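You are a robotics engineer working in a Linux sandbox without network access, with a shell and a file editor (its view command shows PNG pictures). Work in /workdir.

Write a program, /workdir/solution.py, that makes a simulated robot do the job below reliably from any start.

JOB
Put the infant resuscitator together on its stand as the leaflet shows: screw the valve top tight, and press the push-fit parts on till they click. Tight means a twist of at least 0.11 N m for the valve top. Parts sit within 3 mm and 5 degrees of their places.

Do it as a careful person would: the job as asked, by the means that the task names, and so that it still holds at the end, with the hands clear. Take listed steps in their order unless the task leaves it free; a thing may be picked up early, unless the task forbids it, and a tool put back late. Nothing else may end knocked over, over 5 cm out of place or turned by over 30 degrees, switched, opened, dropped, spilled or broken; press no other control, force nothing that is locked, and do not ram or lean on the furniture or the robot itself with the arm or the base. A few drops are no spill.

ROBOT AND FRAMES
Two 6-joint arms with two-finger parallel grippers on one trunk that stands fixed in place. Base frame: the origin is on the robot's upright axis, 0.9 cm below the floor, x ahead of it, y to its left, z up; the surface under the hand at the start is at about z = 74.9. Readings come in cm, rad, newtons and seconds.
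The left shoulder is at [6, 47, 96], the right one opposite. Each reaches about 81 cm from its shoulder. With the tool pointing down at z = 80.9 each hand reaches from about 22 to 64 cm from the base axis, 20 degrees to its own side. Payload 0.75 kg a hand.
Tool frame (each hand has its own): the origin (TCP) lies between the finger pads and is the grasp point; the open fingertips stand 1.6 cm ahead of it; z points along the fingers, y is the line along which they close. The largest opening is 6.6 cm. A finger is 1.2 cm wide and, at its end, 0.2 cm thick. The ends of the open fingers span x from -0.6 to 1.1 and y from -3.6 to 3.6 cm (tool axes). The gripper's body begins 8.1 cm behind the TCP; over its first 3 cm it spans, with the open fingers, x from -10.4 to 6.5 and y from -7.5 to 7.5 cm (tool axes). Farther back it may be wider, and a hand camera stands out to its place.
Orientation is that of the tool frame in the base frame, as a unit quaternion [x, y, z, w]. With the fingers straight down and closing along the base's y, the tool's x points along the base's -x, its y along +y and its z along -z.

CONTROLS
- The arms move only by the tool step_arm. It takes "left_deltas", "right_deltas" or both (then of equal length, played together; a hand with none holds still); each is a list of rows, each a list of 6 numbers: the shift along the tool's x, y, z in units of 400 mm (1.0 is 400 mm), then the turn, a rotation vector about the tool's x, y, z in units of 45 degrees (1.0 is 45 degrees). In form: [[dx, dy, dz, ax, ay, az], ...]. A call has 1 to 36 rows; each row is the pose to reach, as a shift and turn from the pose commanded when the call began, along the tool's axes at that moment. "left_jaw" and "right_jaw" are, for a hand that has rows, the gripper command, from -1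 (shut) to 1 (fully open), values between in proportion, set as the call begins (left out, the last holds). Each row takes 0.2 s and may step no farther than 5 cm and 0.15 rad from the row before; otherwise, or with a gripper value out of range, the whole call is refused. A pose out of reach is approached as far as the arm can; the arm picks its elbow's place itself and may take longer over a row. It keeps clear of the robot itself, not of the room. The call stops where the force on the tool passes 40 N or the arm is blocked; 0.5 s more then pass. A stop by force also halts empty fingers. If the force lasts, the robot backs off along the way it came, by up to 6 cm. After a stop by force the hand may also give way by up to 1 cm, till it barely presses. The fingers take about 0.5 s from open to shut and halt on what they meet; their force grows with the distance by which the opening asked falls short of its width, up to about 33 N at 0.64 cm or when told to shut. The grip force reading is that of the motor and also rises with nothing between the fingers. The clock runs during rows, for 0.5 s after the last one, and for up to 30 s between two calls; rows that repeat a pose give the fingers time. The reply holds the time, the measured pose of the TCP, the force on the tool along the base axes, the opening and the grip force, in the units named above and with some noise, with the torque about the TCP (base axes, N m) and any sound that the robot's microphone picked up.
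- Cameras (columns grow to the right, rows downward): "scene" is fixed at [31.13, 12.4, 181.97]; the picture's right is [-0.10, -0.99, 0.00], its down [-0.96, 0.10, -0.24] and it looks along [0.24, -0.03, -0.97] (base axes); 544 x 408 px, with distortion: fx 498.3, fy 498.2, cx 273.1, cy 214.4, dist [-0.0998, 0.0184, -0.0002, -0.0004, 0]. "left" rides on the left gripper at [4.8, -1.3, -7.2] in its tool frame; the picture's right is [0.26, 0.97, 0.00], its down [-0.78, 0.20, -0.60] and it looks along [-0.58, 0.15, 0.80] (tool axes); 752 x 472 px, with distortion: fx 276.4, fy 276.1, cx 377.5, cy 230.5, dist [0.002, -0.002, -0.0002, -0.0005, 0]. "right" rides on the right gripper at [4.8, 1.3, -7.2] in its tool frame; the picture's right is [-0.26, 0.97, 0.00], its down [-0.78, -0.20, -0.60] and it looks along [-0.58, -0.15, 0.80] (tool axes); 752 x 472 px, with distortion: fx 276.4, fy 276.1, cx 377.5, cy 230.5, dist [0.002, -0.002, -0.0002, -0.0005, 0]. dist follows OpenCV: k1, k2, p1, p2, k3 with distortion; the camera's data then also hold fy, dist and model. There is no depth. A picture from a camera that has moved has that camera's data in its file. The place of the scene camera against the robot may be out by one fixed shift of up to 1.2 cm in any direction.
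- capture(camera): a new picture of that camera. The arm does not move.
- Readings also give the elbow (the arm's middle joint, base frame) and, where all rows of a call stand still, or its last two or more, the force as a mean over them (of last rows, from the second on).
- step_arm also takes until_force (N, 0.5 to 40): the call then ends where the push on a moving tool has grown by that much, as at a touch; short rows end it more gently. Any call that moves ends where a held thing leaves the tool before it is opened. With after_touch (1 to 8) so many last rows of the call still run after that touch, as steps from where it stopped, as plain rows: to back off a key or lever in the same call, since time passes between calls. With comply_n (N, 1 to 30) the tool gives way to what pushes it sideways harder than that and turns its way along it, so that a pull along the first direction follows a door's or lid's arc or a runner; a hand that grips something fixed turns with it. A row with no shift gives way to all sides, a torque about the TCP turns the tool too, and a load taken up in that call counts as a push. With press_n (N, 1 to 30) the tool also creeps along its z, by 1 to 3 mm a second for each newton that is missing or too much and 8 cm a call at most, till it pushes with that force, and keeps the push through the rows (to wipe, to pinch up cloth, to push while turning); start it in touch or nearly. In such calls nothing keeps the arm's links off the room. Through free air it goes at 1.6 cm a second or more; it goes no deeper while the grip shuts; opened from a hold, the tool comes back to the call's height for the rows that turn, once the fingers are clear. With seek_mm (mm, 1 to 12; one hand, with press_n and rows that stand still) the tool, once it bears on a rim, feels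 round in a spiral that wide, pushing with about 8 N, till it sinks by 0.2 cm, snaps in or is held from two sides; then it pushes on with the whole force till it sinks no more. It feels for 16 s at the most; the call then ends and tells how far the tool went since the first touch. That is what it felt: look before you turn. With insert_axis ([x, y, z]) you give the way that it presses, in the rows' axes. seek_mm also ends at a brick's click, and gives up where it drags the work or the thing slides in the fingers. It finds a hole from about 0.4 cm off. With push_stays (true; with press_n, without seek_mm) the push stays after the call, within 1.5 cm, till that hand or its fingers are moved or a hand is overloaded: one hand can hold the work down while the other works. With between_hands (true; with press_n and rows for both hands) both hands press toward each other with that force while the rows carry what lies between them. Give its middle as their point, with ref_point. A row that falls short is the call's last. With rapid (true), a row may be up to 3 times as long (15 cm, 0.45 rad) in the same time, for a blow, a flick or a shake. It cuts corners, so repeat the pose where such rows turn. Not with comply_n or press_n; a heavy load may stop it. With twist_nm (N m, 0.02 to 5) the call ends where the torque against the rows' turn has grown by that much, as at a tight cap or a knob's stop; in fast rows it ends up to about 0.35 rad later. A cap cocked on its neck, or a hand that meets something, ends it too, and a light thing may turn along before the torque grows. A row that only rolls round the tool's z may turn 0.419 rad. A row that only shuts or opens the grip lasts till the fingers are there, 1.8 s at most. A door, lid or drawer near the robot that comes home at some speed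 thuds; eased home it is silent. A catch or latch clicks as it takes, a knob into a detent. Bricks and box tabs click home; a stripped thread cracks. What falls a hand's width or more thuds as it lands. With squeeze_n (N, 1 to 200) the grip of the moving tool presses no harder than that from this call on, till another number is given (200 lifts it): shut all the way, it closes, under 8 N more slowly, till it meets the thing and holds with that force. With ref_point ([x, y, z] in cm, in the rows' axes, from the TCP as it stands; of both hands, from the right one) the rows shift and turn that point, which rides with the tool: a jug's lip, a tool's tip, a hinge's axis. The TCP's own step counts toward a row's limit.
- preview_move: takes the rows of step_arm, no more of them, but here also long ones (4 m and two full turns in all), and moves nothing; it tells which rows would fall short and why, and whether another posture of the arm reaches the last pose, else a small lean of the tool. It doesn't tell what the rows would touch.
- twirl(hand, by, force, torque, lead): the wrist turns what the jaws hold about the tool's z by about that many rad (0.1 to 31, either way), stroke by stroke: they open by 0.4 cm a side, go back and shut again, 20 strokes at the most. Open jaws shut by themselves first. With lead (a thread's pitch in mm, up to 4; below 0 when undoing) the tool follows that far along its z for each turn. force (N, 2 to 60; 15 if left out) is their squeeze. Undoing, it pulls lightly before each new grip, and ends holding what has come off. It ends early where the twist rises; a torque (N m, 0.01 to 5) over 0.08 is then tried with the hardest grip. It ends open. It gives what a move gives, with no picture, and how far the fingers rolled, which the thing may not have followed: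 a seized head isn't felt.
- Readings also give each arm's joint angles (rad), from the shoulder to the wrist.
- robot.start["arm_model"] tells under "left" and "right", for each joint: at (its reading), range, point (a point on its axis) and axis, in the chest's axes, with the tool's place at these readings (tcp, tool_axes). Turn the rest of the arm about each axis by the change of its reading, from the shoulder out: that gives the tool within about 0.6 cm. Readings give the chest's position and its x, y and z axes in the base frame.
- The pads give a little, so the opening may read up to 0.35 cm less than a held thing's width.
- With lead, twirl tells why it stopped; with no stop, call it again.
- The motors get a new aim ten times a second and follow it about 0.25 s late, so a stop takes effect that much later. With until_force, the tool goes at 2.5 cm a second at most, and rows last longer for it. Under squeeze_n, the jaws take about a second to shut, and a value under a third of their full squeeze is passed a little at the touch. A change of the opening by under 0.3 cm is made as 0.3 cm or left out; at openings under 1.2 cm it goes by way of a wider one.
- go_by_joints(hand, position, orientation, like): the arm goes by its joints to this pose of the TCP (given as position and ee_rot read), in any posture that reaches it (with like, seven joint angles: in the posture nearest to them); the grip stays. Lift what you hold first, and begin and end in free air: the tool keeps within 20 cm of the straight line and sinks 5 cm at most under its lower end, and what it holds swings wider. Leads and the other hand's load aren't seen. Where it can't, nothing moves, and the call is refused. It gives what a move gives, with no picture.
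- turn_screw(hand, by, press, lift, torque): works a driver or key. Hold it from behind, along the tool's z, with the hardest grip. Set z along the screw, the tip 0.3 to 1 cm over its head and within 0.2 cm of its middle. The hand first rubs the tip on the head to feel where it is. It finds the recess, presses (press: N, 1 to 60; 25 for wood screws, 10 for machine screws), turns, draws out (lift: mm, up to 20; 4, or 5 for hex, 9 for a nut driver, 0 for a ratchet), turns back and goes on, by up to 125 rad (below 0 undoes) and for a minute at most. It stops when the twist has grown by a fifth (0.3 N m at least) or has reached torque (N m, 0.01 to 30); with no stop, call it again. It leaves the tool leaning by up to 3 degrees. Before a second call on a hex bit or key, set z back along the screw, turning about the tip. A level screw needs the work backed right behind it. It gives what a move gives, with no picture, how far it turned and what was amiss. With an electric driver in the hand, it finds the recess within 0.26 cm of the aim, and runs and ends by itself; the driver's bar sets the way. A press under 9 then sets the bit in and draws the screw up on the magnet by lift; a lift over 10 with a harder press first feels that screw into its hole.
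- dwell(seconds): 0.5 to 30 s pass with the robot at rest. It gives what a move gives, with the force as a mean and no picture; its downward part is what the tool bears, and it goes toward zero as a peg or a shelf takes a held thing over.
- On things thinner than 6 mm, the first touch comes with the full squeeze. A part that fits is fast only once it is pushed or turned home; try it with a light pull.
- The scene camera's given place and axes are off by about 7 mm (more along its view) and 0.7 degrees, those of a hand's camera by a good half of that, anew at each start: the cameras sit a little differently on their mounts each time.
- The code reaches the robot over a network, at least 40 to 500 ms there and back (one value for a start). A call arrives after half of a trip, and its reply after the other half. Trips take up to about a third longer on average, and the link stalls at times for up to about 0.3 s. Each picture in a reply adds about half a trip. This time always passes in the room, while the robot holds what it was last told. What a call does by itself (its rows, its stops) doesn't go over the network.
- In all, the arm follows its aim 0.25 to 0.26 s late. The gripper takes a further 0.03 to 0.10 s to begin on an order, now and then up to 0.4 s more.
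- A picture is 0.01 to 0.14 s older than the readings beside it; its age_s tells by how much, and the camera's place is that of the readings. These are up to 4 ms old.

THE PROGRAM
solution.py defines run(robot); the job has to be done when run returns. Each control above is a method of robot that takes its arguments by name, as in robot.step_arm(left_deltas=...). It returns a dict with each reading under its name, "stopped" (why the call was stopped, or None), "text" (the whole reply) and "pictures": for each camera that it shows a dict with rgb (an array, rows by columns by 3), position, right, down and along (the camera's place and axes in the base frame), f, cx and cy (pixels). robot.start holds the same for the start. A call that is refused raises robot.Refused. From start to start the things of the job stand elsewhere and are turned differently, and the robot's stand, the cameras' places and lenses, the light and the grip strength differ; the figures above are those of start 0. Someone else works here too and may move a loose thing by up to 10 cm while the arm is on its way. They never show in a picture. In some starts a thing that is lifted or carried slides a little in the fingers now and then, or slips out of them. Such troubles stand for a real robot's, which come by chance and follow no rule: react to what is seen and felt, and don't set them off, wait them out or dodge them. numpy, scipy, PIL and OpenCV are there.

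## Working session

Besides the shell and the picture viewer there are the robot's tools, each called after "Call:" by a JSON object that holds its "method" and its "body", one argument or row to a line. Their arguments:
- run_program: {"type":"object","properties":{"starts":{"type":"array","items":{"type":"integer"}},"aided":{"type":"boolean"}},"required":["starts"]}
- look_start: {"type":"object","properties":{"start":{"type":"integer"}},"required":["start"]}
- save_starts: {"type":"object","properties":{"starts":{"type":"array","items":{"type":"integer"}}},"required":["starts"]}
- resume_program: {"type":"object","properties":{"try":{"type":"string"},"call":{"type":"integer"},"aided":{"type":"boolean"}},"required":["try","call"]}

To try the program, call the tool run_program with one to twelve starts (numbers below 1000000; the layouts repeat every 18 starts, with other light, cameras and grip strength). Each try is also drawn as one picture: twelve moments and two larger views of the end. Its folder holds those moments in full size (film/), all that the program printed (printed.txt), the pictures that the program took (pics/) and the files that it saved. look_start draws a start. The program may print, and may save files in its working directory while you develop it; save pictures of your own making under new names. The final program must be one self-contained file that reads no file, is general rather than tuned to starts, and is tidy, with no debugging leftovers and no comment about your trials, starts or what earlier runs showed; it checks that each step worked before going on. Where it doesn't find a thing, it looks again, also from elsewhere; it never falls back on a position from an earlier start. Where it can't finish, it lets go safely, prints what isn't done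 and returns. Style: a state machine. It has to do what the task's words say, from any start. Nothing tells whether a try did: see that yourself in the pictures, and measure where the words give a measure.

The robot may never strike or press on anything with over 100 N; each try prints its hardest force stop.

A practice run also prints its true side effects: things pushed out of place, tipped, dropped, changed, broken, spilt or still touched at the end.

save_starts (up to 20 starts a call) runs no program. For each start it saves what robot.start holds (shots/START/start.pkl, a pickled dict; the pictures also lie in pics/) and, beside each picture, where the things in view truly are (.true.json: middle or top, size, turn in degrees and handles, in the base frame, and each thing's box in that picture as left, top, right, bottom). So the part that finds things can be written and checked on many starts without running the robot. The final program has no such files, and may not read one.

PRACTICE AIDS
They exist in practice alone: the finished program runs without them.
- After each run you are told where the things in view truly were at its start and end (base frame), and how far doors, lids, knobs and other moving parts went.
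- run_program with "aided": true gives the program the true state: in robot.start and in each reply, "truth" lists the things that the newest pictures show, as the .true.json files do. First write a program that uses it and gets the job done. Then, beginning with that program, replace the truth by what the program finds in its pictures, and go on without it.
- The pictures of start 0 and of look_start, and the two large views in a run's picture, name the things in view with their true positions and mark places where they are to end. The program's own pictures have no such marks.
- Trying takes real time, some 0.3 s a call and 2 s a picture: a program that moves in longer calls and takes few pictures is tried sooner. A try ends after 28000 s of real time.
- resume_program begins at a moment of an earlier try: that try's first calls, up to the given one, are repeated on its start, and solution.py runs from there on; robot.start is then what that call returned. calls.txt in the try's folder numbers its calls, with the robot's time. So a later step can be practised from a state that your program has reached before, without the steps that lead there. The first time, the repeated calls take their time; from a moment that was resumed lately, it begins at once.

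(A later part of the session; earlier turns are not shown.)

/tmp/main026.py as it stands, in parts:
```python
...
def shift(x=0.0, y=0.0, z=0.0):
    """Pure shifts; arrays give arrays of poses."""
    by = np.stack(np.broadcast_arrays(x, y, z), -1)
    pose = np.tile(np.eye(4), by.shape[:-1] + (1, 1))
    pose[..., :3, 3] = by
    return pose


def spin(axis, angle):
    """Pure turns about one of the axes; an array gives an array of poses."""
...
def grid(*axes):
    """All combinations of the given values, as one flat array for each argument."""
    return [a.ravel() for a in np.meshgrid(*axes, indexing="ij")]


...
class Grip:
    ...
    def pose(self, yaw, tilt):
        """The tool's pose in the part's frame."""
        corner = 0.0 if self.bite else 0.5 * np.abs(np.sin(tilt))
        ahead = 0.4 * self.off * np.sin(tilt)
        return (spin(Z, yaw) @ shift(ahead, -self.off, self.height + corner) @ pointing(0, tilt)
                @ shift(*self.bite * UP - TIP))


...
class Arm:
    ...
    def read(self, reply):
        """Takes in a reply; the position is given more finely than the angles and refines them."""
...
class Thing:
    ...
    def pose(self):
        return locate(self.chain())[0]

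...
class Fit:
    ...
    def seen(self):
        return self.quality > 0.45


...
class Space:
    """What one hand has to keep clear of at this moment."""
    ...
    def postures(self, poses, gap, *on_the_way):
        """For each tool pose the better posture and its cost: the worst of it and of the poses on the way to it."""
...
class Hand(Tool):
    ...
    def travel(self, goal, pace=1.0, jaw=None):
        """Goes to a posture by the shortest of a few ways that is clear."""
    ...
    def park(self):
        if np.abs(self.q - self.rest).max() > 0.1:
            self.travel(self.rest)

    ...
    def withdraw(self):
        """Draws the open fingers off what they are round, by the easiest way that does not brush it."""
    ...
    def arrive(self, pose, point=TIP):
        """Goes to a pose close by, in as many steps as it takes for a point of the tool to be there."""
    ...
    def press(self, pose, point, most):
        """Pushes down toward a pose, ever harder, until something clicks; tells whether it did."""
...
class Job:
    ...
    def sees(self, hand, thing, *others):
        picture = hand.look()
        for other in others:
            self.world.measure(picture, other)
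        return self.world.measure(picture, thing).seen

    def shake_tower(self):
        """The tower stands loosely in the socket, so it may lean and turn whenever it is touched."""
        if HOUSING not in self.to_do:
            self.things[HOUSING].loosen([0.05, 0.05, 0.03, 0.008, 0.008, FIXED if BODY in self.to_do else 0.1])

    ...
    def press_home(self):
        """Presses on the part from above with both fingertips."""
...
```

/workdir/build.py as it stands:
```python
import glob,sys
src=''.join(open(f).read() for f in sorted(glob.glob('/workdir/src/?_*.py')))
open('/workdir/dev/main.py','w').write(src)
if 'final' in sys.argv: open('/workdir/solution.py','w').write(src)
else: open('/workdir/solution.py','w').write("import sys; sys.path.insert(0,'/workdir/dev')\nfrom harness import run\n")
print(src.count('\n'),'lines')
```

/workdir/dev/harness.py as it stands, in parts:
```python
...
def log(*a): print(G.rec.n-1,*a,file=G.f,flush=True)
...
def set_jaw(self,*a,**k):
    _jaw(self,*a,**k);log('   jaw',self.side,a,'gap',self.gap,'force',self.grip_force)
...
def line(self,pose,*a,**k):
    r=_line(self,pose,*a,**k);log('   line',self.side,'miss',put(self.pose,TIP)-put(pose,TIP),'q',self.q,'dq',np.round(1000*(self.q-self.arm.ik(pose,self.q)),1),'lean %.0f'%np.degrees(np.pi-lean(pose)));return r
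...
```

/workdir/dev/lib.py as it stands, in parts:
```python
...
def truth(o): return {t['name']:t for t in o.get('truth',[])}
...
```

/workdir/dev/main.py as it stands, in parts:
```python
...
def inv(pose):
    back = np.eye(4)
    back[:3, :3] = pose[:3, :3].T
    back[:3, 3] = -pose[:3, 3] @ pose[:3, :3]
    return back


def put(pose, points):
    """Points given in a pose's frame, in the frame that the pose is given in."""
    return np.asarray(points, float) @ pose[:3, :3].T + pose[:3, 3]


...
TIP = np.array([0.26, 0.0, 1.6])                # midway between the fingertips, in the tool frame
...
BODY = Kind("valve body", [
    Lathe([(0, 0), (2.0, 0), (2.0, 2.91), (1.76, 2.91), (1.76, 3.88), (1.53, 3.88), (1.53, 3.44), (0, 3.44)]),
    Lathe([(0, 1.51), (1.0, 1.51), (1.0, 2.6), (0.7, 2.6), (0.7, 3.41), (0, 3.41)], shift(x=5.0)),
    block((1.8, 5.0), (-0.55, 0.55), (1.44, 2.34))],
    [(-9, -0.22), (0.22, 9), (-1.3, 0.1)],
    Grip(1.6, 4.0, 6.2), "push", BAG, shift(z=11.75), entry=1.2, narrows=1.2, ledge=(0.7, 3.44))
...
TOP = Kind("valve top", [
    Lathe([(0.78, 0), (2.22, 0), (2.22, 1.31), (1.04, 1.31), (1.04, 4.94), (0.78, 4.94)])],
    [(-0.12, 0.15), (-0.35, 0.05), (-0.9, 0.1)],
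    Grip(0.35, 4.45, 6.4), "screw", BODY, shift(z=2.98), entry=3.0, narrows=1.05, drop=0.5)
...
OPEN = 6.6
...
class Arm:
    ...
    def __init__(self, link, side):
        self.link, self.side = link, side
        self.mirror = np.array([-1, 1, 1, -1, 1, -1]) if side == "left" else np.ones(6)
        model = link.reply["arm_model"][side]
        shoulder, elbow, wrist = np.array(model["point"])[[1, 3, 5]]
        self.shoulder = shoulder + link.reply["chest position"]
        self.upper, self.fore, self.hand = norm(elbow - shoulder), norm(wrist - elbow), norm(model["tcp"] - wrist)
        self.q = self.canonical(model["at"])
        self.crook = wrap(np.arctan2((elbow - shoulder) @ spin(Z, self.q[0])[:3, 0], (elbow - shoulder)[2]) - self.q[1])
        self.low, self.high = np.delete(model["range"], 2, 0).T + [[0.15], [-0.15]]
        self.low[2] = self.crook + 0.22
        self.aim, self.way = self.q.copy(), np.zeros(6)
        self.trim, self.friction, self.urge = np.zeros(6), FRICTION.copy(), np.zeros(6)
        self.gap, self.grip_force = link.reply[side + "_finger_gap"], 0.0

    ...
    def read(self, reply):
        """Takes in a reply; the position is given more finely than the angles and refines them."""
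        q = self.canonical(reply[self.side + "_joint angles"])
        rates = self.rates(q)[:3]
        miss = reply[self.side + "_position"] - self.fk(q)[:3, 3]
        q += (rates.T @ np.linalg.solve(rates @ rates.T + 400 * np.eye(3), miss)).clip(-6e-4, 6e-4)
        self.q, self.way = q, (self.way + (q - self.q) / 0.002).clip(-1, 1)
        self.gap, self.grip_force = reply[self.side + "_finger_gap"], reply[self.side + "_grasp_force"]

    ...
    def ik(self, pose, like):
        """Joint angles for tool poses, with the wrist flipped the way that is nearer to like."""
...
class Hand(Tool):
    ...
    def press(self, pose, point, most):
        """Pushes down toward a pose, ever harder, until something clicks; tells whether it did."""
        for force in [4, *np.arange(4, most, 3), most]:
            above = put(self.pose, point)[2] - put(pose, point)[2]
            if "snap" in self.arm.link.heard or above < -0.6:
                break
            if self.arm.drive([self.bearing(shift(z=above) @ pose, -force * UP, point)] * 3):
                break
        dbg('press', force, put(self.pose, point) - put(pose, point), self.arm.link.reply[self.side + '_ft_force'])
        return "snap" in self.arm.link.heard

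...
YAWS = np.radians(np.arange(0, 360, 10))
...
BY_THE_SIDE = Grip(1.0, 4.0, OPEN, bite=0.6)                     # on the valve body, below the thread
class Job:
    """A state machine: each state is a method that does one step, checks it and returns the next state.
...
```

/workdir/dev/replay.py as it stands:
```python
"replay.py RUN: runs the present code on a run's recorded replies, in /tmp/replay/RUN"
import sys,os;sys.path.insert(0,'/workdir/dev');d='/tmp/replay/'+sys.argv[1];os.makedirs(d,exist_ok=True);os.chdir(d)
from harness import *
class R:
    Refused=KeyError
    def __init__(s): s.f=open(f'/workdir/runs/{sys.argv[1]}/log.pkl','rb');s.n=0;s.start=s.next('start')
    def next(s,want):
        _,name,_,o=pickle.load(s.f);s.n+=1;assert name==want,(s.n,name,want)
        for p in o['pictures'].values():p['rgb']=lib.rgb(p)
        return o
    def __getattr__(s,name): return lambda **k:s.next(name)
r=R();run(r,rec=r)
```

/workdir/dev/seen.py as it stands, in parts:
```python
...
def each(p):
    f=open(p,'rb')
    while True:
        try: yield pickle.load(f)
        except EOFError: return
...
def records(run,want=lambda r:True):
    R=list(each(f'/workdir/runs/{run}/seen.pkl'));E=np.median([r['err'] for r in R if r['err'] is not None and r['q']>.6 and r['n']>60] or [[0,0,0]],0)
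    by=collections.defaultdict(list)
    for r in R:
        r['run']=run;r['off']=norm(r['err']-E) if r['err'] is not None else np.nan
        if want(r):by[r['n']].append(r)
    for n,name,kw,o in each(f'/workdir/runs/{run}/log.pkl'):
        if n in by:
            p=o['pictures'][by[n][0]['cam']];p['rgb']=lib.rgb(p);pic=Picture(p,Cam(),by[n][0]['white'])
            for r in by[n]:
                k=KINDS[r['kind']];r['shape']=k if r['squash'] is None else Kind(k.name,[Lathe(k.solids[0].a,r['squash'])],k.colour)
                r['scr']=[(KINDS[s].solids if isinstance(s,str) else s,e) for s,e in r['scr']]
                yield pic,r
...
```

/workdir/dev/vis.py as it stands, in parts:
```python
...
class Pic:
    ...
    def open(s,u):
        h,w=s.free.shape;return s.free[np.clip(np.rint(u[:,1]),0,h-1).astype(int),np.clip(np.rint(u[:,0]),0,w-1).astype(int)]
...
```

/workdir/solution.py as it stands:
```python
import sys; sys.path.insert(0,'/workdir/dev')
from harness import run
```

```bash
cd /workdir && awk '/STATE steady/{p=1} /STATE approach membr/{p=0} p' runs/026_start44/log.txt | grep -E "STATE|dbg|!!|PRINT|line|jaw" | cut -c1-210 | tail -42 | head -32; grep -E "CHECK (exhaust|valve body)|askew" runs/026_start43/log.txt runs/026_start40/log.txt runs/026_start37/log.txt runs/026_start36/log.txt| cut -c1-220; awk '/STATE approach exhaust/{p=1} /STATE approach face/{p=0} p' runs/026_start43/log.txt | grep -E "STATE|dbg (seen|press|hold)|see .* (valve body|exhaust)" | cut -c1-150
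```

```text
487    line left miss [0.09 0.05 0.17] q [-0.9   0.78  0.67 -0.    1.69 -2.75] dq [ 2.6 -8.1  9.2 -1.7 -8.1  0.2] lean 0
488    line left miss [-0.02  0.1   0.06] q [-0.91  0.79  0.65  0.    1.7  -2.75] dq [-0.4  0.7 -3.6  3.3  7.2 -1.8] lean 0
491    jaw left (0, 6) gap 4.33 force 4.4
492    jaw left (0, 20) gap 4.29 force 17.2
492    dbg stroke [ 0.03 -0.01  0.19] 0.0 valve top [40.1, 3.9, 97.3] yaw 122 tilt 1 valve body [39.3, 2.1, 93.6] yaw -113 tilt 1
510 STATE screw valve top t 972 cpu 88
511    jaw left (6.4,) gap 6.4 force 0.1
513   !! ['stopped in row 21 (left hand): the arm was blocked (hand on the other arm); the commanded pose is now the measured one']
513 PRINT screw: the left arm was stopped: stopped in row 21 (left hand): the arm was blocked (hand on the other arm); the commanded pose is now the measured one
513 STATE recover valve top t 985 cpu 88
516    jaw left (6.6,) gap 6.44 force 1.1
517    line left miss [ 0.1   0.09 -0.32] q [-0.94  0.85  0.44  0.    1.89 -2.19] dq [0.4 5.5 0.7 5.3 0.9 2.3] lean 2
520    jaw right (5.27,) gap 5.29 force 0.1
521    line right miss [-0.06  0.11 -0.17] q [ 0.97  0.49  2.05 -0.03 -0.97  0.03] dq [ 1.5  5.2 -2.7 -1.5 -1.   3.9] lean 90
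528 STATE check valve top t 1040 cpu 89
532    dbg CHECK valve top True False [-0.   -0.    0.32] 0.03 0.0 valve top [40.0, 3.8, 97.2] yaw 163 tilt 0
532 STATE hold_body valve top t 1048 cpu 89
533    line right miss [ 0.09 -0.13  0.27] q [-0.01 -0.39  1.82  0.01  1.45 -0.01] dq [-4.9 -4.9 -3.   0.7 -4.8 -1.8] lean 14
537    line left miss [0.13 0.12 0.07] q [-0.9   0.78  0.67 -0.    1.69  0.  ] dq [ 3.6  0.5 -3.4 -1.   3.5  4.8] lean 0
541    line right miss [-0.13 -0.02 -0.29] q [ 0.93  0.63  1.98 -0.14 -1.13  0.06] dq [ 0.4  4.2  2.8 -3.3 -3.1 -2.8] lean 95
543    line right miss [ 0.03 -0.1  -0.1 ] q [ 0.94  0.67  1.88 -0.13 -1.06  0.06] dq [-1.3  0.7  2.5  0.2 -1.9 -3.8] lean 95
548    jaw right (0, 6) gap 3.89 force 6.6
549   !! ['heard: pop']
549    jaw right (0,) gap 3.77 force 27.8
549 STATE screw valve top t 1096 cpu 90
550    jaw left (6.4,) gap 6.4 force 0.0
554    line left miss [-0.03  0.06  0.04] q [-0.91  0.8   0.63  0.    1.71 -2.75] dq [-0.5  2.5 -5.9  1.7  7.7 -1. ] lean 0
555    line left miss [-0.16  0.08 -0.54] q [-0.91  0.8   0.67 -0.    1.69 -2.75] dq [-0.6 -1.1 20.  -2.3 -9.1  1.9] lean 0
556    line left miss [ 0.16 -0.01  0.29] q [-0.91  0.8   0.64  0.    1.7  -2.75] dq [ 1.5 -0.9 -7.9  2.   1.4  1.9] lean 0
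557    line left miss [ 0.03 -0.02  0.14] q [-0.91  0.8   0.64 -0.    1.7  -2.75] dq [ 1.2 -0.6 -3.6 -2.5  1.4 -1. ] lean 0
558    jaw left (0, 6) gap 4.48 force 4.4
559    jaw left (0, 20) gap 4.44 force 17.0
runs/026_start43/log.txt:360    dbg CHECK valve body True True [ 0.03  0.06 -0.06] 0.8 1.32 valve body [40.6, -6.5, 91.8] yaw -120 tilt 0
runs/026_start43/log.txt:711    dbg CHECK exhaust diverter True False [0.01 0.01 0.15] 1.71 -9.98 exhaust diverter [41.9, -4.2, 95.2] yaw -130 tilt 0
runs/026_start43/log.txt:733    dbg CHECK exhaust diverter True True [-0.   -0.01  0.12] 1.54 -9.72 exhaust diverter [41.9, -4.2, 95.1] yaw -130 tilt 0
runs/026_start40/log.txt:277    dbg CHECK valve body True True [ 0.04  0.01 -0.04] 0.17 -0.43 valve body [37.8, -4.4, 92.2] yaw -159 tilt 0
runs/026_start40/log.txt:685    dbg CHECK exhaust diverter True True [0.01 0.02 0.  ] 0.83 -1.98 exhaust diverter [40.2, -3.3, 95.5] yaw -158 tilt 0
runs/026_start37/log.txt:318    dbg CHECK valve body True True [ 0.04  0.04 -0.03] 1.57 -0.32 valve body [33.4, -12.0, 92.7] yaw -93 tilt 0
runs/026_start37/log.txt:647    dbg CHECK exhaust diverter True True [-0.01 -0.04  0.05] 0.62 3.35 exhaust diverter [33.5, -9.3, 96.0] yaw -92 tilt 0
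runs/026_start36/log.txt:311    dbg CHECK valve body True True [-0.01 -0.   -0.03] 0.51 0.01 valve body [39.9, 2.7, 93.5] yaw -120 tilt 0
runs/026_start36/log.txt:672    dbg CHECK exhaust diverter True False [-0.02 -0.03  0.09] 1.4 -0.22 exhaust diverter [41.1, 4.7, 96.8] yaw -101 tilt 0
runs/026_start36/log.txt:683    dbg CHECK exhaust diverter True True [-0.04 -0.02  0.07] 1.11 0.31 exhaust diverter [41.1, 4.7, 96.8] yaw -101 tilt 0
runs/026_start36/log.txt:857    dbg askew 17.73 valve body [40.7, 2.1, 93.5] yaw -100 tilt 0 stand [41.0, 4.1, 76.7] yaw 153 tilt 0
runs/026_start36/log.txt:874    dbg askew 3.92 valve body [40.2, 2.2, 93.5] yaw -113 tilt 0 stand [41.0, 4.1, 76.7] yaw 153 tilt 0
runs/026_start36/log.txt:885    dbg askew 4.09 valve body [40.2, 2.2, 93.5] yaw -113 tilt 0 stand [41.0, 4.1, 76.7] yaw 153 tilt 0
647 STATE approach exhaust diverter t 1302 cpu 96
650    see right exhaust diverter q 0.81 sh 1.00 d 20 moved [0.11 0.04 0.  ] err [0.22 0.07 0.07] tilt 0.0/0
650 STATE pick exhaust diverter t 1316 cpu 97
650    dbg hold 1.03 20.0 [ 0.5   0.79  1.43  0.01  0.58 -0.04]
652    see right exhaust diverter q 0.76 sh 1.00 d 14 moved [ 0. -0.  0.] err [0.2  0.07 0.08] tilt 0.0/0
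654    see right exhaust diverter q 0.64 sh 1.00 d 12 moved [-0.01  0.01  0.  ] err [0.2  0.08 0.08] tilt 0.1/0
664    see right exhaust diverter q 0.69 sh 0.92 d 10 moved [0.   0.01 0.03] err [0.21 0.07 0.09] tilt 0.7/0
664 STATE carry exhaust diverter t 1340 cpu 98
666 STATE align exhaust diverter t 1353 cpu 98
667    see right exhaust diverter q 0.64 sh 0.92 d 10 moved [-0.04 -0.02  0.03] err [0.21 0.11 0.03] tilt 1.6/2
668    see left valve body q 0.80 sh 0.38 d 29 moved [-0.   -0.02  0.  ] err [0.23 0.09 0.09] tilt 0.1/0
669    see left valve body q 0.81 sh 0.42 d 29 moved [ 0. -0.  0.] err [0.23 0.08 0.08] tilt 0.1/0
669    see left exhaust diverter q 0.65 sh 0.53 d 24 moved [-0.01 -0.01  0.03] err [0.2  0.11 0.06] tilt 1.6/2
670    see right valve body q 0.75 sh 0.13 d 18 moved [0.   0.01 0.  ] err [0.25 0.08 0.08] tilt 0.2/0
670    see right exhaust diverter q 0.62 sh 0.92 d 10 moved [-0.01 -0.   -0.  ] err [0.2  0.11 0.06] tilt 1.6/2
672    see left valve body q 0.81 sh 0.44 d 29 moved [ 0. -0.  0.] err [0.25 0.07 0.07] tilt 0.2/0
672    see left exhaust diverter q 0.65 sh 0.51 d 25 moved [0.01 0.   0.  ] err [0.22 0.15 0.08] tilt 1.2/2
673    see right valve body q 0.79 sh 0.16 d 17 moved [0. 0. 0.] err [0.26 0.07 0.07] tilt 0.2/0
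673    see right exhaust diverter q 0.59 sh 0.92 d 10 moved [-0. -0. -0.] err [0.21 0.16 0.09] tilt 1.2/2
673 STATE insert exhaust diverter t 1358 cpu 100
689    see right exhaust diverter q 0.50 sh 0.65 d 10 moved [-0.01  0.   -0.01] err [0.23 0.13 0.1 ] tilt 1.6/2
690    see left valve body q 0.79 sh 0.44 d 29 moved [-0.01 -0.02  0.  ] err [0.31 0.08 0.07] tilt 0.4/0
690    see left exhaust diverter q 0.64 sh 0.47 d 26 moved [ 0.04  0.03 -0.05] err [0.27 0.16 0.06] tilt 1.4/2
691    see right valve body q 0.74 sh 0.28 d 15 moved [-0.  0.  0.] err [0.3  0.08 0.07] tilt 0.3/0
691    see right exhaust diverter q 0.49 sh 0.65 d 10 moved [-0. -0.  0.] err [0.27 0.15 0.06] tilt 1.5/2
691    dbg seen [0.06 0.02 1.43] 0.47
697    see right exhaust diverter q 0.52 sh 0.56 d 10 moved [-0.01 -0.01  0.01] err [0.27 0.2  0.04] tilt 1.0/1
698    see left valve body q 0.81 sh 0.44 d 29 moved [-0.01 -0.02  0.  ] err [0.31 0.11 0.07] tilt 0.3/0
698    see left exhaust diverter q 0.69 sh 0.41 d 26 moved [ 0.   -0.    0.02] err [0.27 0.2  0.05] tilt 1.1/1
699    see right valve body q 0.72 sh 0.30 d 14 moved [-0. -0. -0.] err [0.29 0.12 0.08] tilt 0.2/0
699    see right exhaust diverter q 0.49 sh 0.59 d 10 moved [-0. -0.  0.] err [0.28 0.18 0.04] tilt 1.1/1
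699    dbg seen [ 0.07 -0.03  0.1 ] 0.93
699 STATE push exhaust diverter t 1392 cpu 102
706    dbg press 15.84 [-0.13 -0.11  0.04] [4.9, 4.9, 21.9]
706 STATE release exhaust diverter t 1403 cpu 102
709 STATE check exhaust diverter t 1409 cpu 102
710    see left valve body q 0.79 sh 0.44 d 29 moved [-0.01 -0.02  0.  ] err [0.33 0.1  0.08] tilt 0.2/0
710    see left exhaust diverter q 0.72 sh 0.76 d 26 moved [0.01 0.   0.14] err [0.34 0.03 0.08] tilt 0.9/0
711    see right valve body q 0.75 sh 0.35 d 18 moved [-0. -0. -0.] err [0.31 0.09 0.07] tilt 0.1/0
711    see right exhaust diverter q 0.69 sh 0.69 d 14 moved [-0.03  0.02  0.  ] err [0.29 0.07 0.09] tilt 0.5/0
711 STATE press_home exhaust diverter t 1409 cpu 102
714    see right exhaust diverter q 0.77 sh 0.78 d 16 moved [-0.  0. -0.] err [0.29 0.07 0.09] tilt 0.4/0
716    see right exhaust diverter q 0.74 sh 0.67 d 13 moved [-0.  0. -0.] err [0.28 0.08 0.09] tilt 0.4/0
729    dbg press 25 [ 0.03  0.11 -0.03] [0.0, -0.6, 23.7]
731 STATE check exhaust diverter t 1446 cpu 103
733    see right valve body q 0.76 sh 0.11 d 21 moved [-0.01  0.06 -0.  ] err [0.37 0.13 0.08] tilt 0.1/0
733    see right exhaust diverter q 0.73 sh 0.75 d 17 moved [ 0.02 -0.04 -0.02] err [0.29 0.05 0.17] tilt 0.4/0
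```

```bash
cd /workdir && grep -E "heard" runs/0*/log.txt | grep -v -E "heard: snap'" | cut -c1-120 | tail -30; for r in 38; do grep -E "STATE|heard" runs/026_start$r/log.txt | grep -B2 -A1 pop | cut -c1-100; done
```

```text
runs/017_start17/log.txt:551   !! ['heard: thud']
runs/026_start38/log.txt:436   !! ['heard: pop']
runs/026_start38/log.txt:792   !! ['heard: thud']
runs/026_start39/log.txt:534   !! ['heard: thud']
runs/026_start40/log.txt:702   !! ['heard: thud, thud']
runs/026_start44/log.txt:549   !! ['heard: pop']
runs/026_start44/log.txt:835   !! ['heard: thud']
423 STATE steady valve top t 882 cpu 98
428 STATE hold_body valve top t 893 cpu 98
436   !! ['heard: pop']
436 STATE screw valve top t 922 cpu 99
```

```bash
cd /workdir && cat > dev/hb.py <<'E'
from seen import *
import re
for run in sys.argv[1:]:
    T=open(f'/workdir/runs/{run}/log.txt').read().split('\n')
    I=[i for i,l in enumerate(T) if 'STATE screw' in l and 'jaw' in T[i-1] and '(0,)' in T[i-1]]
    L={n:(name,kw,o) for n,name,kw,o in each(f'/workdir/runs/{run}/log.pkl')}
    for i in I:
        n=int(T[i].split()[0]);side=T[i-1].split()[2]
        print('==',run,n,side,[l[l.index('q ['):] for l in T[i-12:i] if 'line' in l][-1])
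        for m in range(n-3,n+7):
            name,kw,o=L[m]
            if name=='capture': t=lib.truth(o).get('valve body');print('  ',m,'truth',t and (t['centre'],t['yaw'],t['tilt']));continue
            if m<=n+1:print('  ',m,o[side+'_position'],o[side+'_ft_force'],o[side+'_torque'],o[side+'_finger_gap'],o[side+'_grasp_force'],o.get('heard',''))
E
cd dev; python hb.py 026_start{36,37,38,39,40,43,44}
```

```text
== 026_start36 418 right q [ 0.93  0.7   1.8  -0.13 -1.02  0.08] dq [-0.4 -4.5  3.3  1.6  5.7  2.4] lean 95
   415 truth ([40.0, 2.7, 93.5], -120.0, 0)
   416 [41.74, 2.97, 92.55] [-6.0, -8.0, 3.7] [0.23, -0.27, 0.08] 6.4 0.0 
   417 [41.67, 3.09, 92.37] [-4.0, -6.5, 4.1] [-0.14, 0.04, 0.02] 3.92 7.2 
   418 [41.67, 3.09, 92.37] [-4.7, -6.6, 5.3] [-0.13, 0.01, 0.05] 3.84 30.6 
   419 [41.67, 3.09, 92.37] [-4.1, -6.3, 4.4] [-0.11, -0.02, 0.03] 3.84 31.4 
   421 truth ([39.9, 2.7, 93.5], -120.0, 0)
   422 truth ([39.9, 2.7, 93.5], -120.0, 0)
== 026_start37 417 left q [-0.98  0.77  1.7   0.53 -1.05 -0.31] dq [-1.1  1.3  0.2 -9.   1.5  4.4] lean 95
   414 [32.79, -9.29, 92.0] [-4.8, 8.5, 4.4] [-0.36, 0.02, 0.02] 6.6 0.2 
   415 [32.71, -9.3, 91.96] [-4.9, 5.9, 4.3] [0.27, 0.08, 0.19] 6.6 0.1 
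   416 [32.68, -9.34, 92.01] [-1.0, 2.4, 2.8] [0.14, -0.03, -0.04] 3.86 7.5 
   417 [32.68, -9.34, 92.01] [-1.8, 3.0, 3.5] [0.18, -0.02, -0.08] 3.8 30.9 
   418 [32.68, -9.34, 92.01] [-1.6, 3.7, 2.9] [0.15, -0.04, -0.07] 3.8 31.3 
   420 truth ([33.4, -12.0, 92.7], -92.0, 0)
   421 truth ([33.4, -12.0, 92.7], -92.0, 0)
== 026_start38 436 left q [-0.93  0.59  1.97  0.24 -0.99 -0.14] dq [-1.5  4.2 -0.4 -6.4  1.   1.1] lean 90
   433 truth ([37.1, -4.5, 93.6], -96.0, 0)
   434 [37.53, -1.47, 92.77] [-5.2, 8.0, 3.9] [-0.29, -0.2, -0.1] 6.59 0.1 
   435 [37.53, -1.53, 92.63] [-3.0, 4.8, 4.8] [0.32, 0.2, 0.1] 3.94 4.9 
   436 [37.53, -1.53, 92.65] [-3.6, 5.8, 4.9] [0.28, 0.12, 0.0] 3.86 30.0 pop
   437 [37.53, -1.53, 92.65] [-3.5, 4.8, 6.1] [0.3, 0.13, 0.01] 3.86 30.2 
   439 truth ([37.1, -4.5, 93.6], -96.0, 0)
   440 truth ([37.1, -4.5, 93.6], -96.0, 0)
== 026_start39 362 left q [-0.65  0.86  1.39 -1.73  1.23 -0.88] dq [ 1.  -1.   1.4  1.2 -4.9  0.4] lean 85
   359 [39.98, -2.07, 91.07] [-6.3, 5.2, 3.6] [0.08, -0.07, 0.26] 6.6 0.0 
   360 [39.86, -2.05, 90.99] [-9.3, 6.9, 4.3] [0.09, -0.02, 0.26] 6.6 0.0 
   361 [39.87, -2.01, 90.99] [-10.7, 6.4, 5.5] [0.13, -0.12, 0.18] 3.91 7.2 
   362 [39.91, -2.02, 90.99] [0.9, -0.9, 1.6] [-0.06, 0.01, -0.3] 3.84 31.1 
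   363 [39.91, -2.02, 90.99] [1.0, -0.1, 1.5] [-0.02, 0.03, -0.26] 3.84 31.4 
   365 truth ([37.7, -3.7, 91.6], -163.0, 0)
   366 truth ([37.7, -3.7, 91.6], -163.0, 0)
== 026_start40 388 left q [-0.68  0.83  1.5  -1.95  1.2  -0.74] dq [ 1.2 -1.3  2.7 -2.7 -5.3  1.1] lean 90
   385 [40.48, -2.35, 91.14] [-9.4, 7.9, 5.4] [-0.13, -0.07, -0.27] 6.58 0.0 
   386 [40.37, -2.44, 91.03] [-7.5, 6.3, 3.6] [-0.05, 0.09, 0.03] 6.58 0.1 
   387 [40.32, -2.5, 90.97] [-3.3, 2.5, 2.6] [-0.17, 0.04, -0.05] 3.92 6.3 
   388 [40.32, -2.5, 90.97] [-3.6, 2.5, 3.2] [-0.18, 0.04, -0.05] 3.86 30.7 
   389 [40.32, -2.5, 90.97] [-3.3, 3.8, 2.6] [-0.16, -0.01, -0.08] 3.86 31.0 
   391 truth ([37.7, -4.3, 92.2], -158.0, 0)
   392 truth ([37.7, -4.3, 92.2], -158.0, 0)
== 026_start43 460 left q [-0.84  0.76  1.74  0.42 -1.06 -0.24] dq [-0.1 -3.9  4.3 -4.6  5.6  7.3] lean 95
   457 [41.73, -3.44, 91.34] [-7.0, 8.7, 5.5] [-0.24, -0.22, -0.21] 6.61 0.1 
   458 [41.7, -3.55, 91.24] [-6.5, 8.2, 5.0] [-0.3, -0.22, -0.13] 6.61 0.0 
   459 [41.68, -3.58, 91.16] [-3.8, 5.7, 4.6] [0.03, 0.0, 0.0] 3.86 5.9 
   460 [41.68, -3.58, 91.16] [-4.7, 4.5, 4.0] [0.04, 0.0, -0.05] 3.81 31.8 
   461 [41.68, -3.58, 91.16] [-5.5, 5.9, 3.9] [0.04, -0.01, -0.02] 3.81 31.9 
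   463 truth ([40.6, -6.5, 91.8], -120.0, 0)
   464 truth ([40.6, -6.5, 91.8], -120.0, 0)
== 026_start44 423 right q [ 0.97  0.61  1.9  -0.02 -0.93  0.01] dq [-1.7 -3.7  6.8 -5.3  1.5  8.1] lean 90
   420 [41.94, 0.64, 93.04] [-5.8, -8.5, 3.4] [0.24, -0.24, 0.04] 6.4 0.0 
   421 [42.02, 0.78, 93.34] [-4.8, -6.4, 5.4] [-0.18, 0.23, -0.07] 6.4 0.0 
   422 [42.09, 0.72, 93.34] [-5.6, -8.3, 5.1] [-0.09, 0.02, -0.05] 3.85 7.8 
   423 [42.09, 0.72, 93.34] [-6.1, -7.9, 4.2] [-0.09, 0.03, -0.03] 3.81 29.4 
   424 [42.09, 0.72, 93.34] [-5.5, -8.1, 5.6] [-0.09, 0.01, -0.05] 3.81 29.1 
   426 truth ([39.4, 1.9, 93.6], -114.0, 1)
   427 truth ([39.4, 1.9, 93.6], -114.0, 1)
== 026_start44 549 right q [ 0.94  0.67  1.88 -0.13 -1.06  0.06] dq [-1.3  0.7  2.5  0.2 -1.9 -3.8] lean 95
   546 [41.95, 0.82, 92.99] [1.3, 2.3, 4.7] [-0.21, 0.23, -0.12] 6.59 0.1 
   547 [42.13, 0.64, 92.64] [1.0, 1.4, 0.3] [0.23, -0.19, 0.09] 6.59 0.0 
   548 [42.18, 0.57, 92.62] [1.0, 2.1, 1.3] [0.19, -0.04, -0.1] 3.89 6.6 
   549 [42.13, 0.63, 92.67] [1.6, 3.0, 0.6] [0.13, -0.09, -0.08] 3.77 27.8 pop
   550 [42.13, 0.63, 92.67] [0.7, 1.9, -0.6] [0.12, -0.13, -0.1] 3.77 28.1 
   552 truth ([39.4, 1.8, 93.6], -110.0, 0)
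   553 truth ([39.4, 1.8, 93.6], -110.0, 0)
```

```bash
cd /workdir
cat > dev/cfg.py <<'E'
from harness import *
RESUME=('026_start38',428)
STATE='exp'
def stop(job,name): return name=='recover'
def exp(self):
    hand, helper, body = self.hand, self.hand.other, self.things[BODY]
    hand.withdraw();hand.park()
    yaw, tilt, side = grid(YAWS, np.radians([90]), (-1, 1))
    holds = BY_THE_SIDE.pose(yaw, tilt * side);poses = body.pose @ holds
    q, cost = Space(helper).postures(poses, OPEN, poses @ shift(z=-7), poses @ shift(z=-3))
    held, q = holds[cost.argmin()], q[cost.argmin()]
    helper.travel(helper.arm.ik(body.pose @ held @ shift(z=-7), q), jaw=OPEN)
    self.link.heard=''
    for dz,dy,roll in [(.5,0,0),(.5,.3,0),(.5,-.3,0),(.5,0,.04),(.5,0,-.04),(.25,0,0),(0,0,0),(0,0,0),(-.25,0,0),(-.5,0,0),(-.75,0,0)]:
        self.shake_tower();self.sees(helper,body)
        P=body.pose@shift(z=dz)@held@shift(y=dy)@spin(Z,roll)
        helper.line(P,.2);helper.arrive(P)
        helper.arm.set_jaw(0,6);helper.arm.set_jaw(0)
        log('EXP',dz,dy,roll,put(inv(body.pose)@helper.pose,TIP),self.link.heard)
        helper.arm.set_jaw(OPEN)
        if 'pop' in self.link.heard:break
    else: return
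    helper.line(helper.pose@shift(z=-7))
    TOP.ledge=(1.6,1.31);TOP.fit='push';self.link.heard=''
    self.press_home();log('EXP top press',self.fast)
    if self.fast:return
    hand.park()
    helper.travel(helper.arm.ik(body.pose @ held @ shift(z=-7), q), jaw=OPEN)
    P=body.pose@shift(z=.6)@held;helper.line(P,.2);helper.arrive(P);helper.arm.set_jaw(0,6);helper.arm.set_jaw(0)
    for lift in (0,.4,.9):
        if lift: helper.line(shift(z=lift)@P,.1);helper.line(P,.1)
        s=helper.press(P,TIP,24);log('EXP side press',lift,s)
        if s:return
Job.exp=exp
E
python build.py
```

```text
2184 lines
```

```bash
cd /workdir && sed -n '425,431p' runs/026_start38/calls.txt; head -3 runs/026_start38/calls.txt
```

```text
425 888.4 s step_arm
426 889.7 s step_arm
427 891.0 s step_arm
428 893.0 s step_arm
429 899.3 s step_arm
430 905.2 s step_arm
431 905.4 s capture
1 0.9 s go_by_joints
2 1.1 s capture
3 7.3 s step_arm
```

Call:
{"method": "resume_program", "body": {
  "try": "026_start38",
  "call": 428,
  "aided": true
}}

```text
start 38: the program ran to its end; ended at 1098 s after 94 calls; force stops 0; side effects: none; picture: runs/027_start38/film.png
truly, at the start (base frame, cm): resuscitator stand middle [53.7, -9.6, 76.8], turned 77.0 degrees; intake housing middle [45.1, 15.9, 78.8], turned -129.0 degrees; intake disc middle [46.1, 22.7, 76.4], turned 18.0 degrees; lip valve middle [34.8, -27.3, 76.2], turned 145.0 degrees; membrane ring middle [43.0, -56.8, 75.5], turned 124.0 degrees; resuscitator bag middle [61.7, 24.9, 79.0], turned 163.0 degrees; valve body middle [59.9, 9.9, 77.8], turned 34.0 degrees; valve top middle [38.2, -38.3, 78.3], turned -176.0 degrees; exhaust diverter middle [44.5, -43.4, 76.6], turned 95.0 degrees; face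 mask middle [28.4, -43.2, 77.0], turned 71.0 degrees; pressure limiter middle [39.4, -50.7, 76.8], turned -73.0 degrees; valve parts tray middle [41.3, -42.4, 75.7], turned -99.0 degrees; bag parts tray middle [53.0, 19.5, 75.7], turned -106.0 degrees; resuscitator leaflet middle [67.0, -44.3, 88.2], turned -102.0 degrees
truly, at the end (base frame, cm): resuscitator stand middle [37.2, -2.5, 76.8], turned 83.0 degrees; lip valve middle [37.3, -2.5, 96.3], turned -85.0 degrees; membrane ring middle [43.0, -56.8, 75.5], turned 124.0 degrees; resuscitator bag middle [37.3, -2.5, 86.3], turned 107.0 degrees; valve body middle [37.1, -4.5, 93.6], turned -95.0 degrees; valve top middle [37.3, -2.5, 97.5], turned 126.0 degrees; exhaust diverter middle [44.5, -43.4, 76.6], turned 95.0 degrees; face mask middle [28.4, -43.2, 77.0], turned 71.0 degrees; pressure limiter middle [39.3, -50.9, 76.8], turned -123.0 degrees; bag parts tray middle [53.0, 19.5, 75.7], turned -106.0 degrees; valve parts tray middle [41.3, -42.4, 75.7], turned -99.0 degrees; resuscitator leaflet middle [67.0, -44.3, 88.2], turned -102.0 degrees; theatre towel middle [47.4, -75.2, 77.2], its own corners [[45.0, -76.7, 75.0], [39.6, -84.3, 78.2], [49.0, -82.9, 78.8], [53.4, -68.8, 75.0]], 19% lying open
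```

```bash
cd /workdir; ./lg 027 "EXP|!!|PRINT|dbg|Error|File|jaw.*\(0,\)" 150
```

```text
443    jaw left (0,) gap 3.86 force 31.4
443 EXP 0.5 0 0 [0.55 0.29 1.04] 
452    jaw left (0,) gap 3.86 force 31.0
452 EXP 0.5 0.3 0 [0.34 0.64 1.26] 
459    jaw left (0,) gap 3.82 force 30.5
459 EXP 0.5 -0.3 0 [ 0.67 -0.05  1.83] 
466    jaw left (0,) gap 3.82 force 32.0
466 EXP 0.5 0 0.04 [0.58 0.33 1.75] 
474    jaw left (0,) gap 3.86 force 32.2
474 EXP 0.5 0 -0.04 [0.39 0.37 1.59] 
480    jaw left (0,) gap 3.86 force 31.2
480 EXP 0.25 0 0 [0.53 0.37 1.29] 
487    jaw left (0,) gap 3.86 force 31.3
487 EXP 0 0 0 [0.44 0.33 1.07] 
495    jaw left (0,) gap 3.86 force 30.8
495 EXP 0 0 0 [0.53 0.3  1.1 ] 
503    jaw left (0,) gap 3.86 force 30.5
503 EXP -0.25 0 0 [0.5  0.35 0.73] 
511    jaw left (0,) gap 3.86 force 32.7
511 EXP -0.5 0 0 [0.51 0.21 0.36] 
521    jaw left (0,) gap 4.45 force 32.4
521 EXP -0.75 0 0 [ 0.44  0.28 -0.25] 
```

```bash
cd /workdir && cat > dev/cfg.py <<'E'
from harness import *
RESUME=('026_start38',436)
STATE='exp'
def stop(job,name): return name=='recover'
def exp(self):
    hand, helper, body = self.hand, self.hand.other, self.things[BODY]
    self.link.heard=''
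    helper.arm.set_jaw(0);log('EXP',self.link.heard,put(inv(body.pose)@helper.pose,TIP),(inv(body.pose)@helper.pose)[:3,1])
    if 'pop' not in self.link.heard:return
    held=helper.pose;helper.arm.set_jaw(OPEN)
    helper.line(helper.pose@shift(z=-7));hand.withdraw();q=helper.q
    TOP.ledge=(1.6,1.31);TOP.fit='push';self.link.heard=''
    self.press_home();log('EXP top press',self.fast)
    if self.fast:return
    hand.park()
    helper.travel(q, jaw=OPEN);self.shake_tower();self.sees(helper,body)
    P=shift(z=.6)@held;helper.line(P,.2);helper.arrive(P);helper.arm.set_jaw(0,6);helper.arm.set_jaw(0)
    for lift in (0,.4,.9):
        if lift: helper.line(shift(z=lift)@P,.1);helper.line(P,.1)
        s=helper.press(P,TIP,24);log('EXP side press',lift,s)
        if s:return
Job.exp=exp
E
```

```text
(no output)
```

Call:
{"method": "resume_program", "body": {
  "try": "026_start38",
  "call": 435,
  "aided": true
}}

```text
start 38: the program ran to its end; ended at 1061 s after 71 calls; force stops 0; side effects: resus body is still touched; picture: runs/028_start38/film.png
truly, at the start (base frame, cm): resuscitator stand middle [53.7, -9.6, 76.8], turned 77.0 degrees; intake housing middle [45.1, 15.9, 78.8], turned -129.0 degrees; intake disc middle [46.1, 22.7, 76.4], turned 18.0 degrees; lip valve middle [34.8, -27.3, 76.2], turned 145.0 degrees; membrane ring middle [43.0, -56.8, 75.5], turned 124.0 degrees; resuscitator bag middle [61.7, 24.9, 79.0], turned 163.0 degrees; valve body middle [59.9, 9.9, 77.8], turned 34.0 degrees; valve top middle [38.2, -38.3, 78.3], turned -176.0 degrees; exhaust diverter middle [44.5, -43.4, 76.6], turned 95.0 degrees; face mask middle [28.4, -43.2, 77.0], turned 71.0 degrees; pressure limiter middle [39.4, -50.7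, 76.8], turned -73.0 degrees; valve parts tray middle [41.3, -42.4, 75.7], turned -99.0 degrees; bag parts tray middle [53.0, 19.5, 75.7], turned -106.0 degrees; resuscitator leaflet middle [67.0, -44.3, 88.2], turned -102.0 degrees
truly, at the end (base frame, cm): resuscitator stand middle [37.2, -2.5, 76.8], turned 83.0 degrees; lip valve middle [37.3, -2.4, 96.2], turned -86.0 degrees; membrane ring middle [43.0, -56.8, 75.5], turned 124.0 degrees; resuscitator bag middle [37.3, -2.4, 86.3], turned 106.0 degrees; valve body middle [37.1, -4.4, 93.6], turned -96.0 degrees; valve top middle [37.3, -2.4, 97.5], turned 124.0 degrees; exhaust diverter middle [44.5, -43.4, 76.6], turned 95.0 degrees; face mask middle [28.4, -43.2, 77.0], turned 71.0 degrees; pressure limiter middle [39.3, -50.9, 76.8], turned -123.0 degrees; bag parts tray middle [53.0, 19.5, 75.7], turned -106.0 degrees; valve parts tray middle [41.3, -42.4, 75.7], turned -99.0 degrees; resuscitator leaflet middle [67.0, -44.3, 88.2], turned -102.0 degrees; theatre towel middle [47.4, -75.2, 77.2], its own corners [[45.0, -76.7, 75.0], [39.6, -84.3, 78.2], [49.0, -82.9, 78.8], [53.4, -68.8, 75.0]], 19% lying open
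```

```bash
cd /workdir; ./lg 028 "EXP|!!|PRINT|dbg|Error|File|jaw.*\(0,\)" 150
```

```text
437   !! ['heard: pop']
437    jaw left (0,) gap 3.86 force 30.1
437 EXP pop [0.56 0.32 0.62] [-0.5   0.87 -0.01]
438   !! ['heard: snap']
460    dbg press 34 [0.1  0.11 0.06] [2.7, 4.1, 36.8]
462 EXP top press False
476    jaw left (0,) gap 3.86 force 30.8
485    dbg press 24 [-0.   -0.02  0.18] [1.2, -3.0, 18.2]
485 EXP side press 0 False
496    dbg press 24 [-0.01 -0.02  0.16] [-1.0, -0.9, 25.4]
496 EXP side press 0.4 False
507    dbg press 24 [-0.02  0.03  0.1 ] [1.2, -1.6, 23.1]
507 EXP side press 0.9 False
```

```bash
cd /workdir
cat > dev/yaw.py <<'E'
from seen import *
run,a,b=sys.argv[1],int(sys.argv[2]),int(sys.argv[3])
S={int(l.split()[0]):l.split()[2] for l in open(f'/workdir/runs/{run}/log.txt') if ' STATE ' in l};last=None
for n,name,kw,o in each(f'/workdir/runs/{run}/log.pkl'):
    if a<=n<=b:
        if n in S:print('\n',n,S[n],end=': ')
        t=lib.truth(o);v=[(t[k]['yaw'],t[k]['tilt']) if k in t else None for k in sys.argv[4:]]
        if t and v!=last:print(v,end=' ');last=v
E
cd dev; python yaw.py 026_start43 650 735 "exhaust diverter" "valve body"; python yaw.py 026_start38 610 672 "exhaust diverter" "valve body"; python yaw.py 026_start36 400 590 "valve body" "valve top"; echo; awk '$1>=505 && $1<=543' ../runs/026_start36/log.txt | grep -E "STATE|line|dbg|jaw" | cut -c1-170
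```

```text
 650 pick: [(-122.0, 0), (-121.0, 0)] 
 664 carry: [(-128.0, 2), (-121.0, 0)] 
 666 align: 
 673 insert: [(-128.0, 2), (-121.0, 1)] [(-128.0, 1), (-121.0, 0)] [(-128.0, 2), (-121.0, 0)] [(-128.0, 1), (-121.0, 0)] [(-128.0, 1), (-121.0, 1)] [(-128.0, 1), (-121.0, 0)] 
 699 push: [(-129.0, 0), (-121.0, 0)] [(-130.0, 1), (-121.0, 0)] 
 706 release: [(-130.0, 0), (-121.0, 0)] 
 709 check: 
 711 press_home: [(-130.0, 1), (-121.0, 0)] [(-130.0, 0), (-121.0, 0)] 
 731 check: 
 733 approach: 
 735 pick: 
 610 pick: [(95.0, 0), (-97.0, 0)] [(96.0, 0), (-97.0, 0)] [(93.0, 0), (-97.0, 0)] 
 620 carry: [(93.0, 1), (-97.0, 0)] [(-175.0, 12), (-97.0, 0)] [(-99.0, 1), (-97.0, 0)] 
 624 align: [(-100.0, 1), (-97.0, 0)] 
 631 insert: [(-101.0, 1), (-97.0, 0)] [(-101.0, 2), (-97.0, 0)] [(-101.0, 1), (-97.0, 0)] [(-100.0, 1), (-97.0, 0)] [(-100.0, 1), (-97.0, 1)] 
 658 push: [(-99.0, 1), (-97.0, 1)] [(-100.0, 1), (-97.0, 1)] [(-99.0, 1), (-97.0, 1)] [(-99.0, 1), (-97.0, 0)] 
 666 release: [(-100.0, 1), (-97.0, 1)] [(-100.0, 0), (-97.0, 0)] 
 669 check: 
 671 approach: [(-120.0, 0), (147.0, 0)] 
 404 hold_body: 
 418 screw: [(-120.0, 0), (131.0, 0)] [(-120.0, 0), (113.0, 0)] [(-120.0, 0), (96.0, 0)] [(-120.0, 0), (79.0, 0)] [(-120.0, 0), (62.0, 0)] [(-120.0, 0), (45.0, 0)] [(-120.0, 0), (27.0, 0)] [(-120.0, 0), (11.0, 0)] [(-120.0, 0), (-7.0, 0)] [(-120.0, 0), (-24.0, 0)] [(-120.0, 0), (-41.0, 0)] [(-120.0, 0), (-58.0, 0)] [(-120.0, 0), (-75.0, 0)] [(-120.0, 0), (-93.0, 0)] [(-120.0, 0), (-110.0, 0)] [(-120.0, 0), (-127.0, 0)] [(-120.0, 0), (-144.0, 0)] 
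 443 screw: [(-120.0, 0), (-161.0, 0)] [(-120.0, 0), (-178.0, 0)] [(-120.0, 0), (165.0, 0)] [(-120.0, 0), (148.0, 0)] [(-120.0, 0), (130.0, 0)] [(-120.0, 0), (113.0, 0)] [(-120.0, 0), (96.0, 0)] [(-120.0, 0), (79.0, 0)] [(-120.0, 0), (62.0, 0)] [(-120.0, 0), (45.0, 0)] [(-120.0, 0), (27.0, 0)] [(-120.0, 0), (10.0, 0)] [(-120.0, 0), (-7.0, 0)] [(-120.0, 0), (-24.0, 0)] [(-120.0, 0), (-41.0, 0)] [(-120.0, 0), (-58.0, 0)] [(-120.0, 0), (-75.0, 0)] [(-120.0, 0), (-93.0, 0)] 
 474 screw: [(-120.0, 0), (-110.0, 0)] [(-103.0, 2), (-133.0, 2)] [(-104.0, 2), (-46.0, 2)] [(-104.0, 2), (-62.0, 2)] [(-104.0, 2), (-80.0, 2)] [(-104.0, 2), (-97.0, 2)] [(-104.0, 2), (-114.0, 2)] [(-104.0, 2), (-131.0, 2)] [(-104.0, 2), (-148.0, 2)] [(-104.0, 2), (-165.0, 2)] [(-104.0, 2), (178.0, 2)] [(-104.0, 2), (161.0, 2)] [(-104.0, 2), (144.0, 2)] [(-104.0, 2), (127.0, 2)] [(-104.0, 2), (110.0, 2)] [(-104.0, 2), (93.0, 2)] [(-104.0, 2), (76.0, 2)] [(-104.0, 2), (59.0, 2)] [(-104.0, 2), (42.0, 2)] [(-104.0, 2), (25.0, 2)] 
 503 screw: [(-104.0, 2), (7.0, 2)] [(-104.0, 2), (-10.0, 2)] [(-104.0, 2), (-27.0, 2)] [(-104.0, 2), (-44.0, 2)] [(-104.0, 2), (-61.0, 2)] [(-104.0, 2), (-79.0, 2)] [(-104.0, 2), (-96.0, 2)] [(-104.0, 2), (-113.0, 2)] [(-104.0, 2), (-130.0, 2)] [(-104.0, 2), (-148.0, 2)] [(-104.0, 2), (-165.0, 2)] [(-104.0, 2), (179.0, 2)] [(-105.0, 2), (162.0, 2)] 
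 534 let_go: 
 537 release: [(-105.0, 0), (162.0, 0)] 
 540 check: 
 542 approach: 
 546 pick: 
 558 carry: 
 561 align: 
 568 insert: [(-105.0, 0), (162.0, 1)] 
 583 release: [(-105.0, 0), (162.0, 0)] [(-105.0, 2), (162.0, 2)] 
 586 check: [(-105.0, 0), (162.0, 0)] 
 588 approach: 
509    line left miss [ 0.19  0.07 -0.02] q [-0.87  0.78  0.69 -0.    1.67 -2.71] dq [ 3.8 -3.2  6.5 -1.2 -8.7 -5. ] lean 0
511    jaw left (0, 6) gap 4.4 force 6.9
512    jaw left (0, 20) gap 4.36 force 18.3
512    dbg stroke [ 0.02 -0.02 -0.01] 0.0 valve top [41.2, 4.8, 97.3] yaw 7 tilt 2 valve body [40.6, 2.7, 93.8] yaw -104 tilt 2
534    dbg tight 3.6 0.29 -0.01
534 STATE let_go valve top t 1133 cpu 138
536    jaw right (6.6,) gap 6.6 force 0.0
537    line right miss [-0.15  0.08 -0.23] q [ 0.91  0.62  2.08 -0.15 -1.21  0.07] dq [ 1.6  4.4 -0.2 -3.8 -0.9  3.4] lean 95
537 STATE release valve top t 1141 cpu 138
539    jaw left (6.4,) gap 6.44 force 0.1
540    line left miss [0.02 0.03 0.17] q [-0.83  0.73  0.63 -0.    1.77  0.89] dq [-0.9 -1.1 -3.9  4.   3.2  0.5] lean 0
540 STATE check valve top t 1148 cpu 138
542    dbg CHECK valve top True True [-0.09  0.01 -0.05] 3.11 0.0 valve top [41.0, 4.1, 97.0] yaw 162 tilt 0
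542 STATE approach membrane ring t 1148 cpu 138
```

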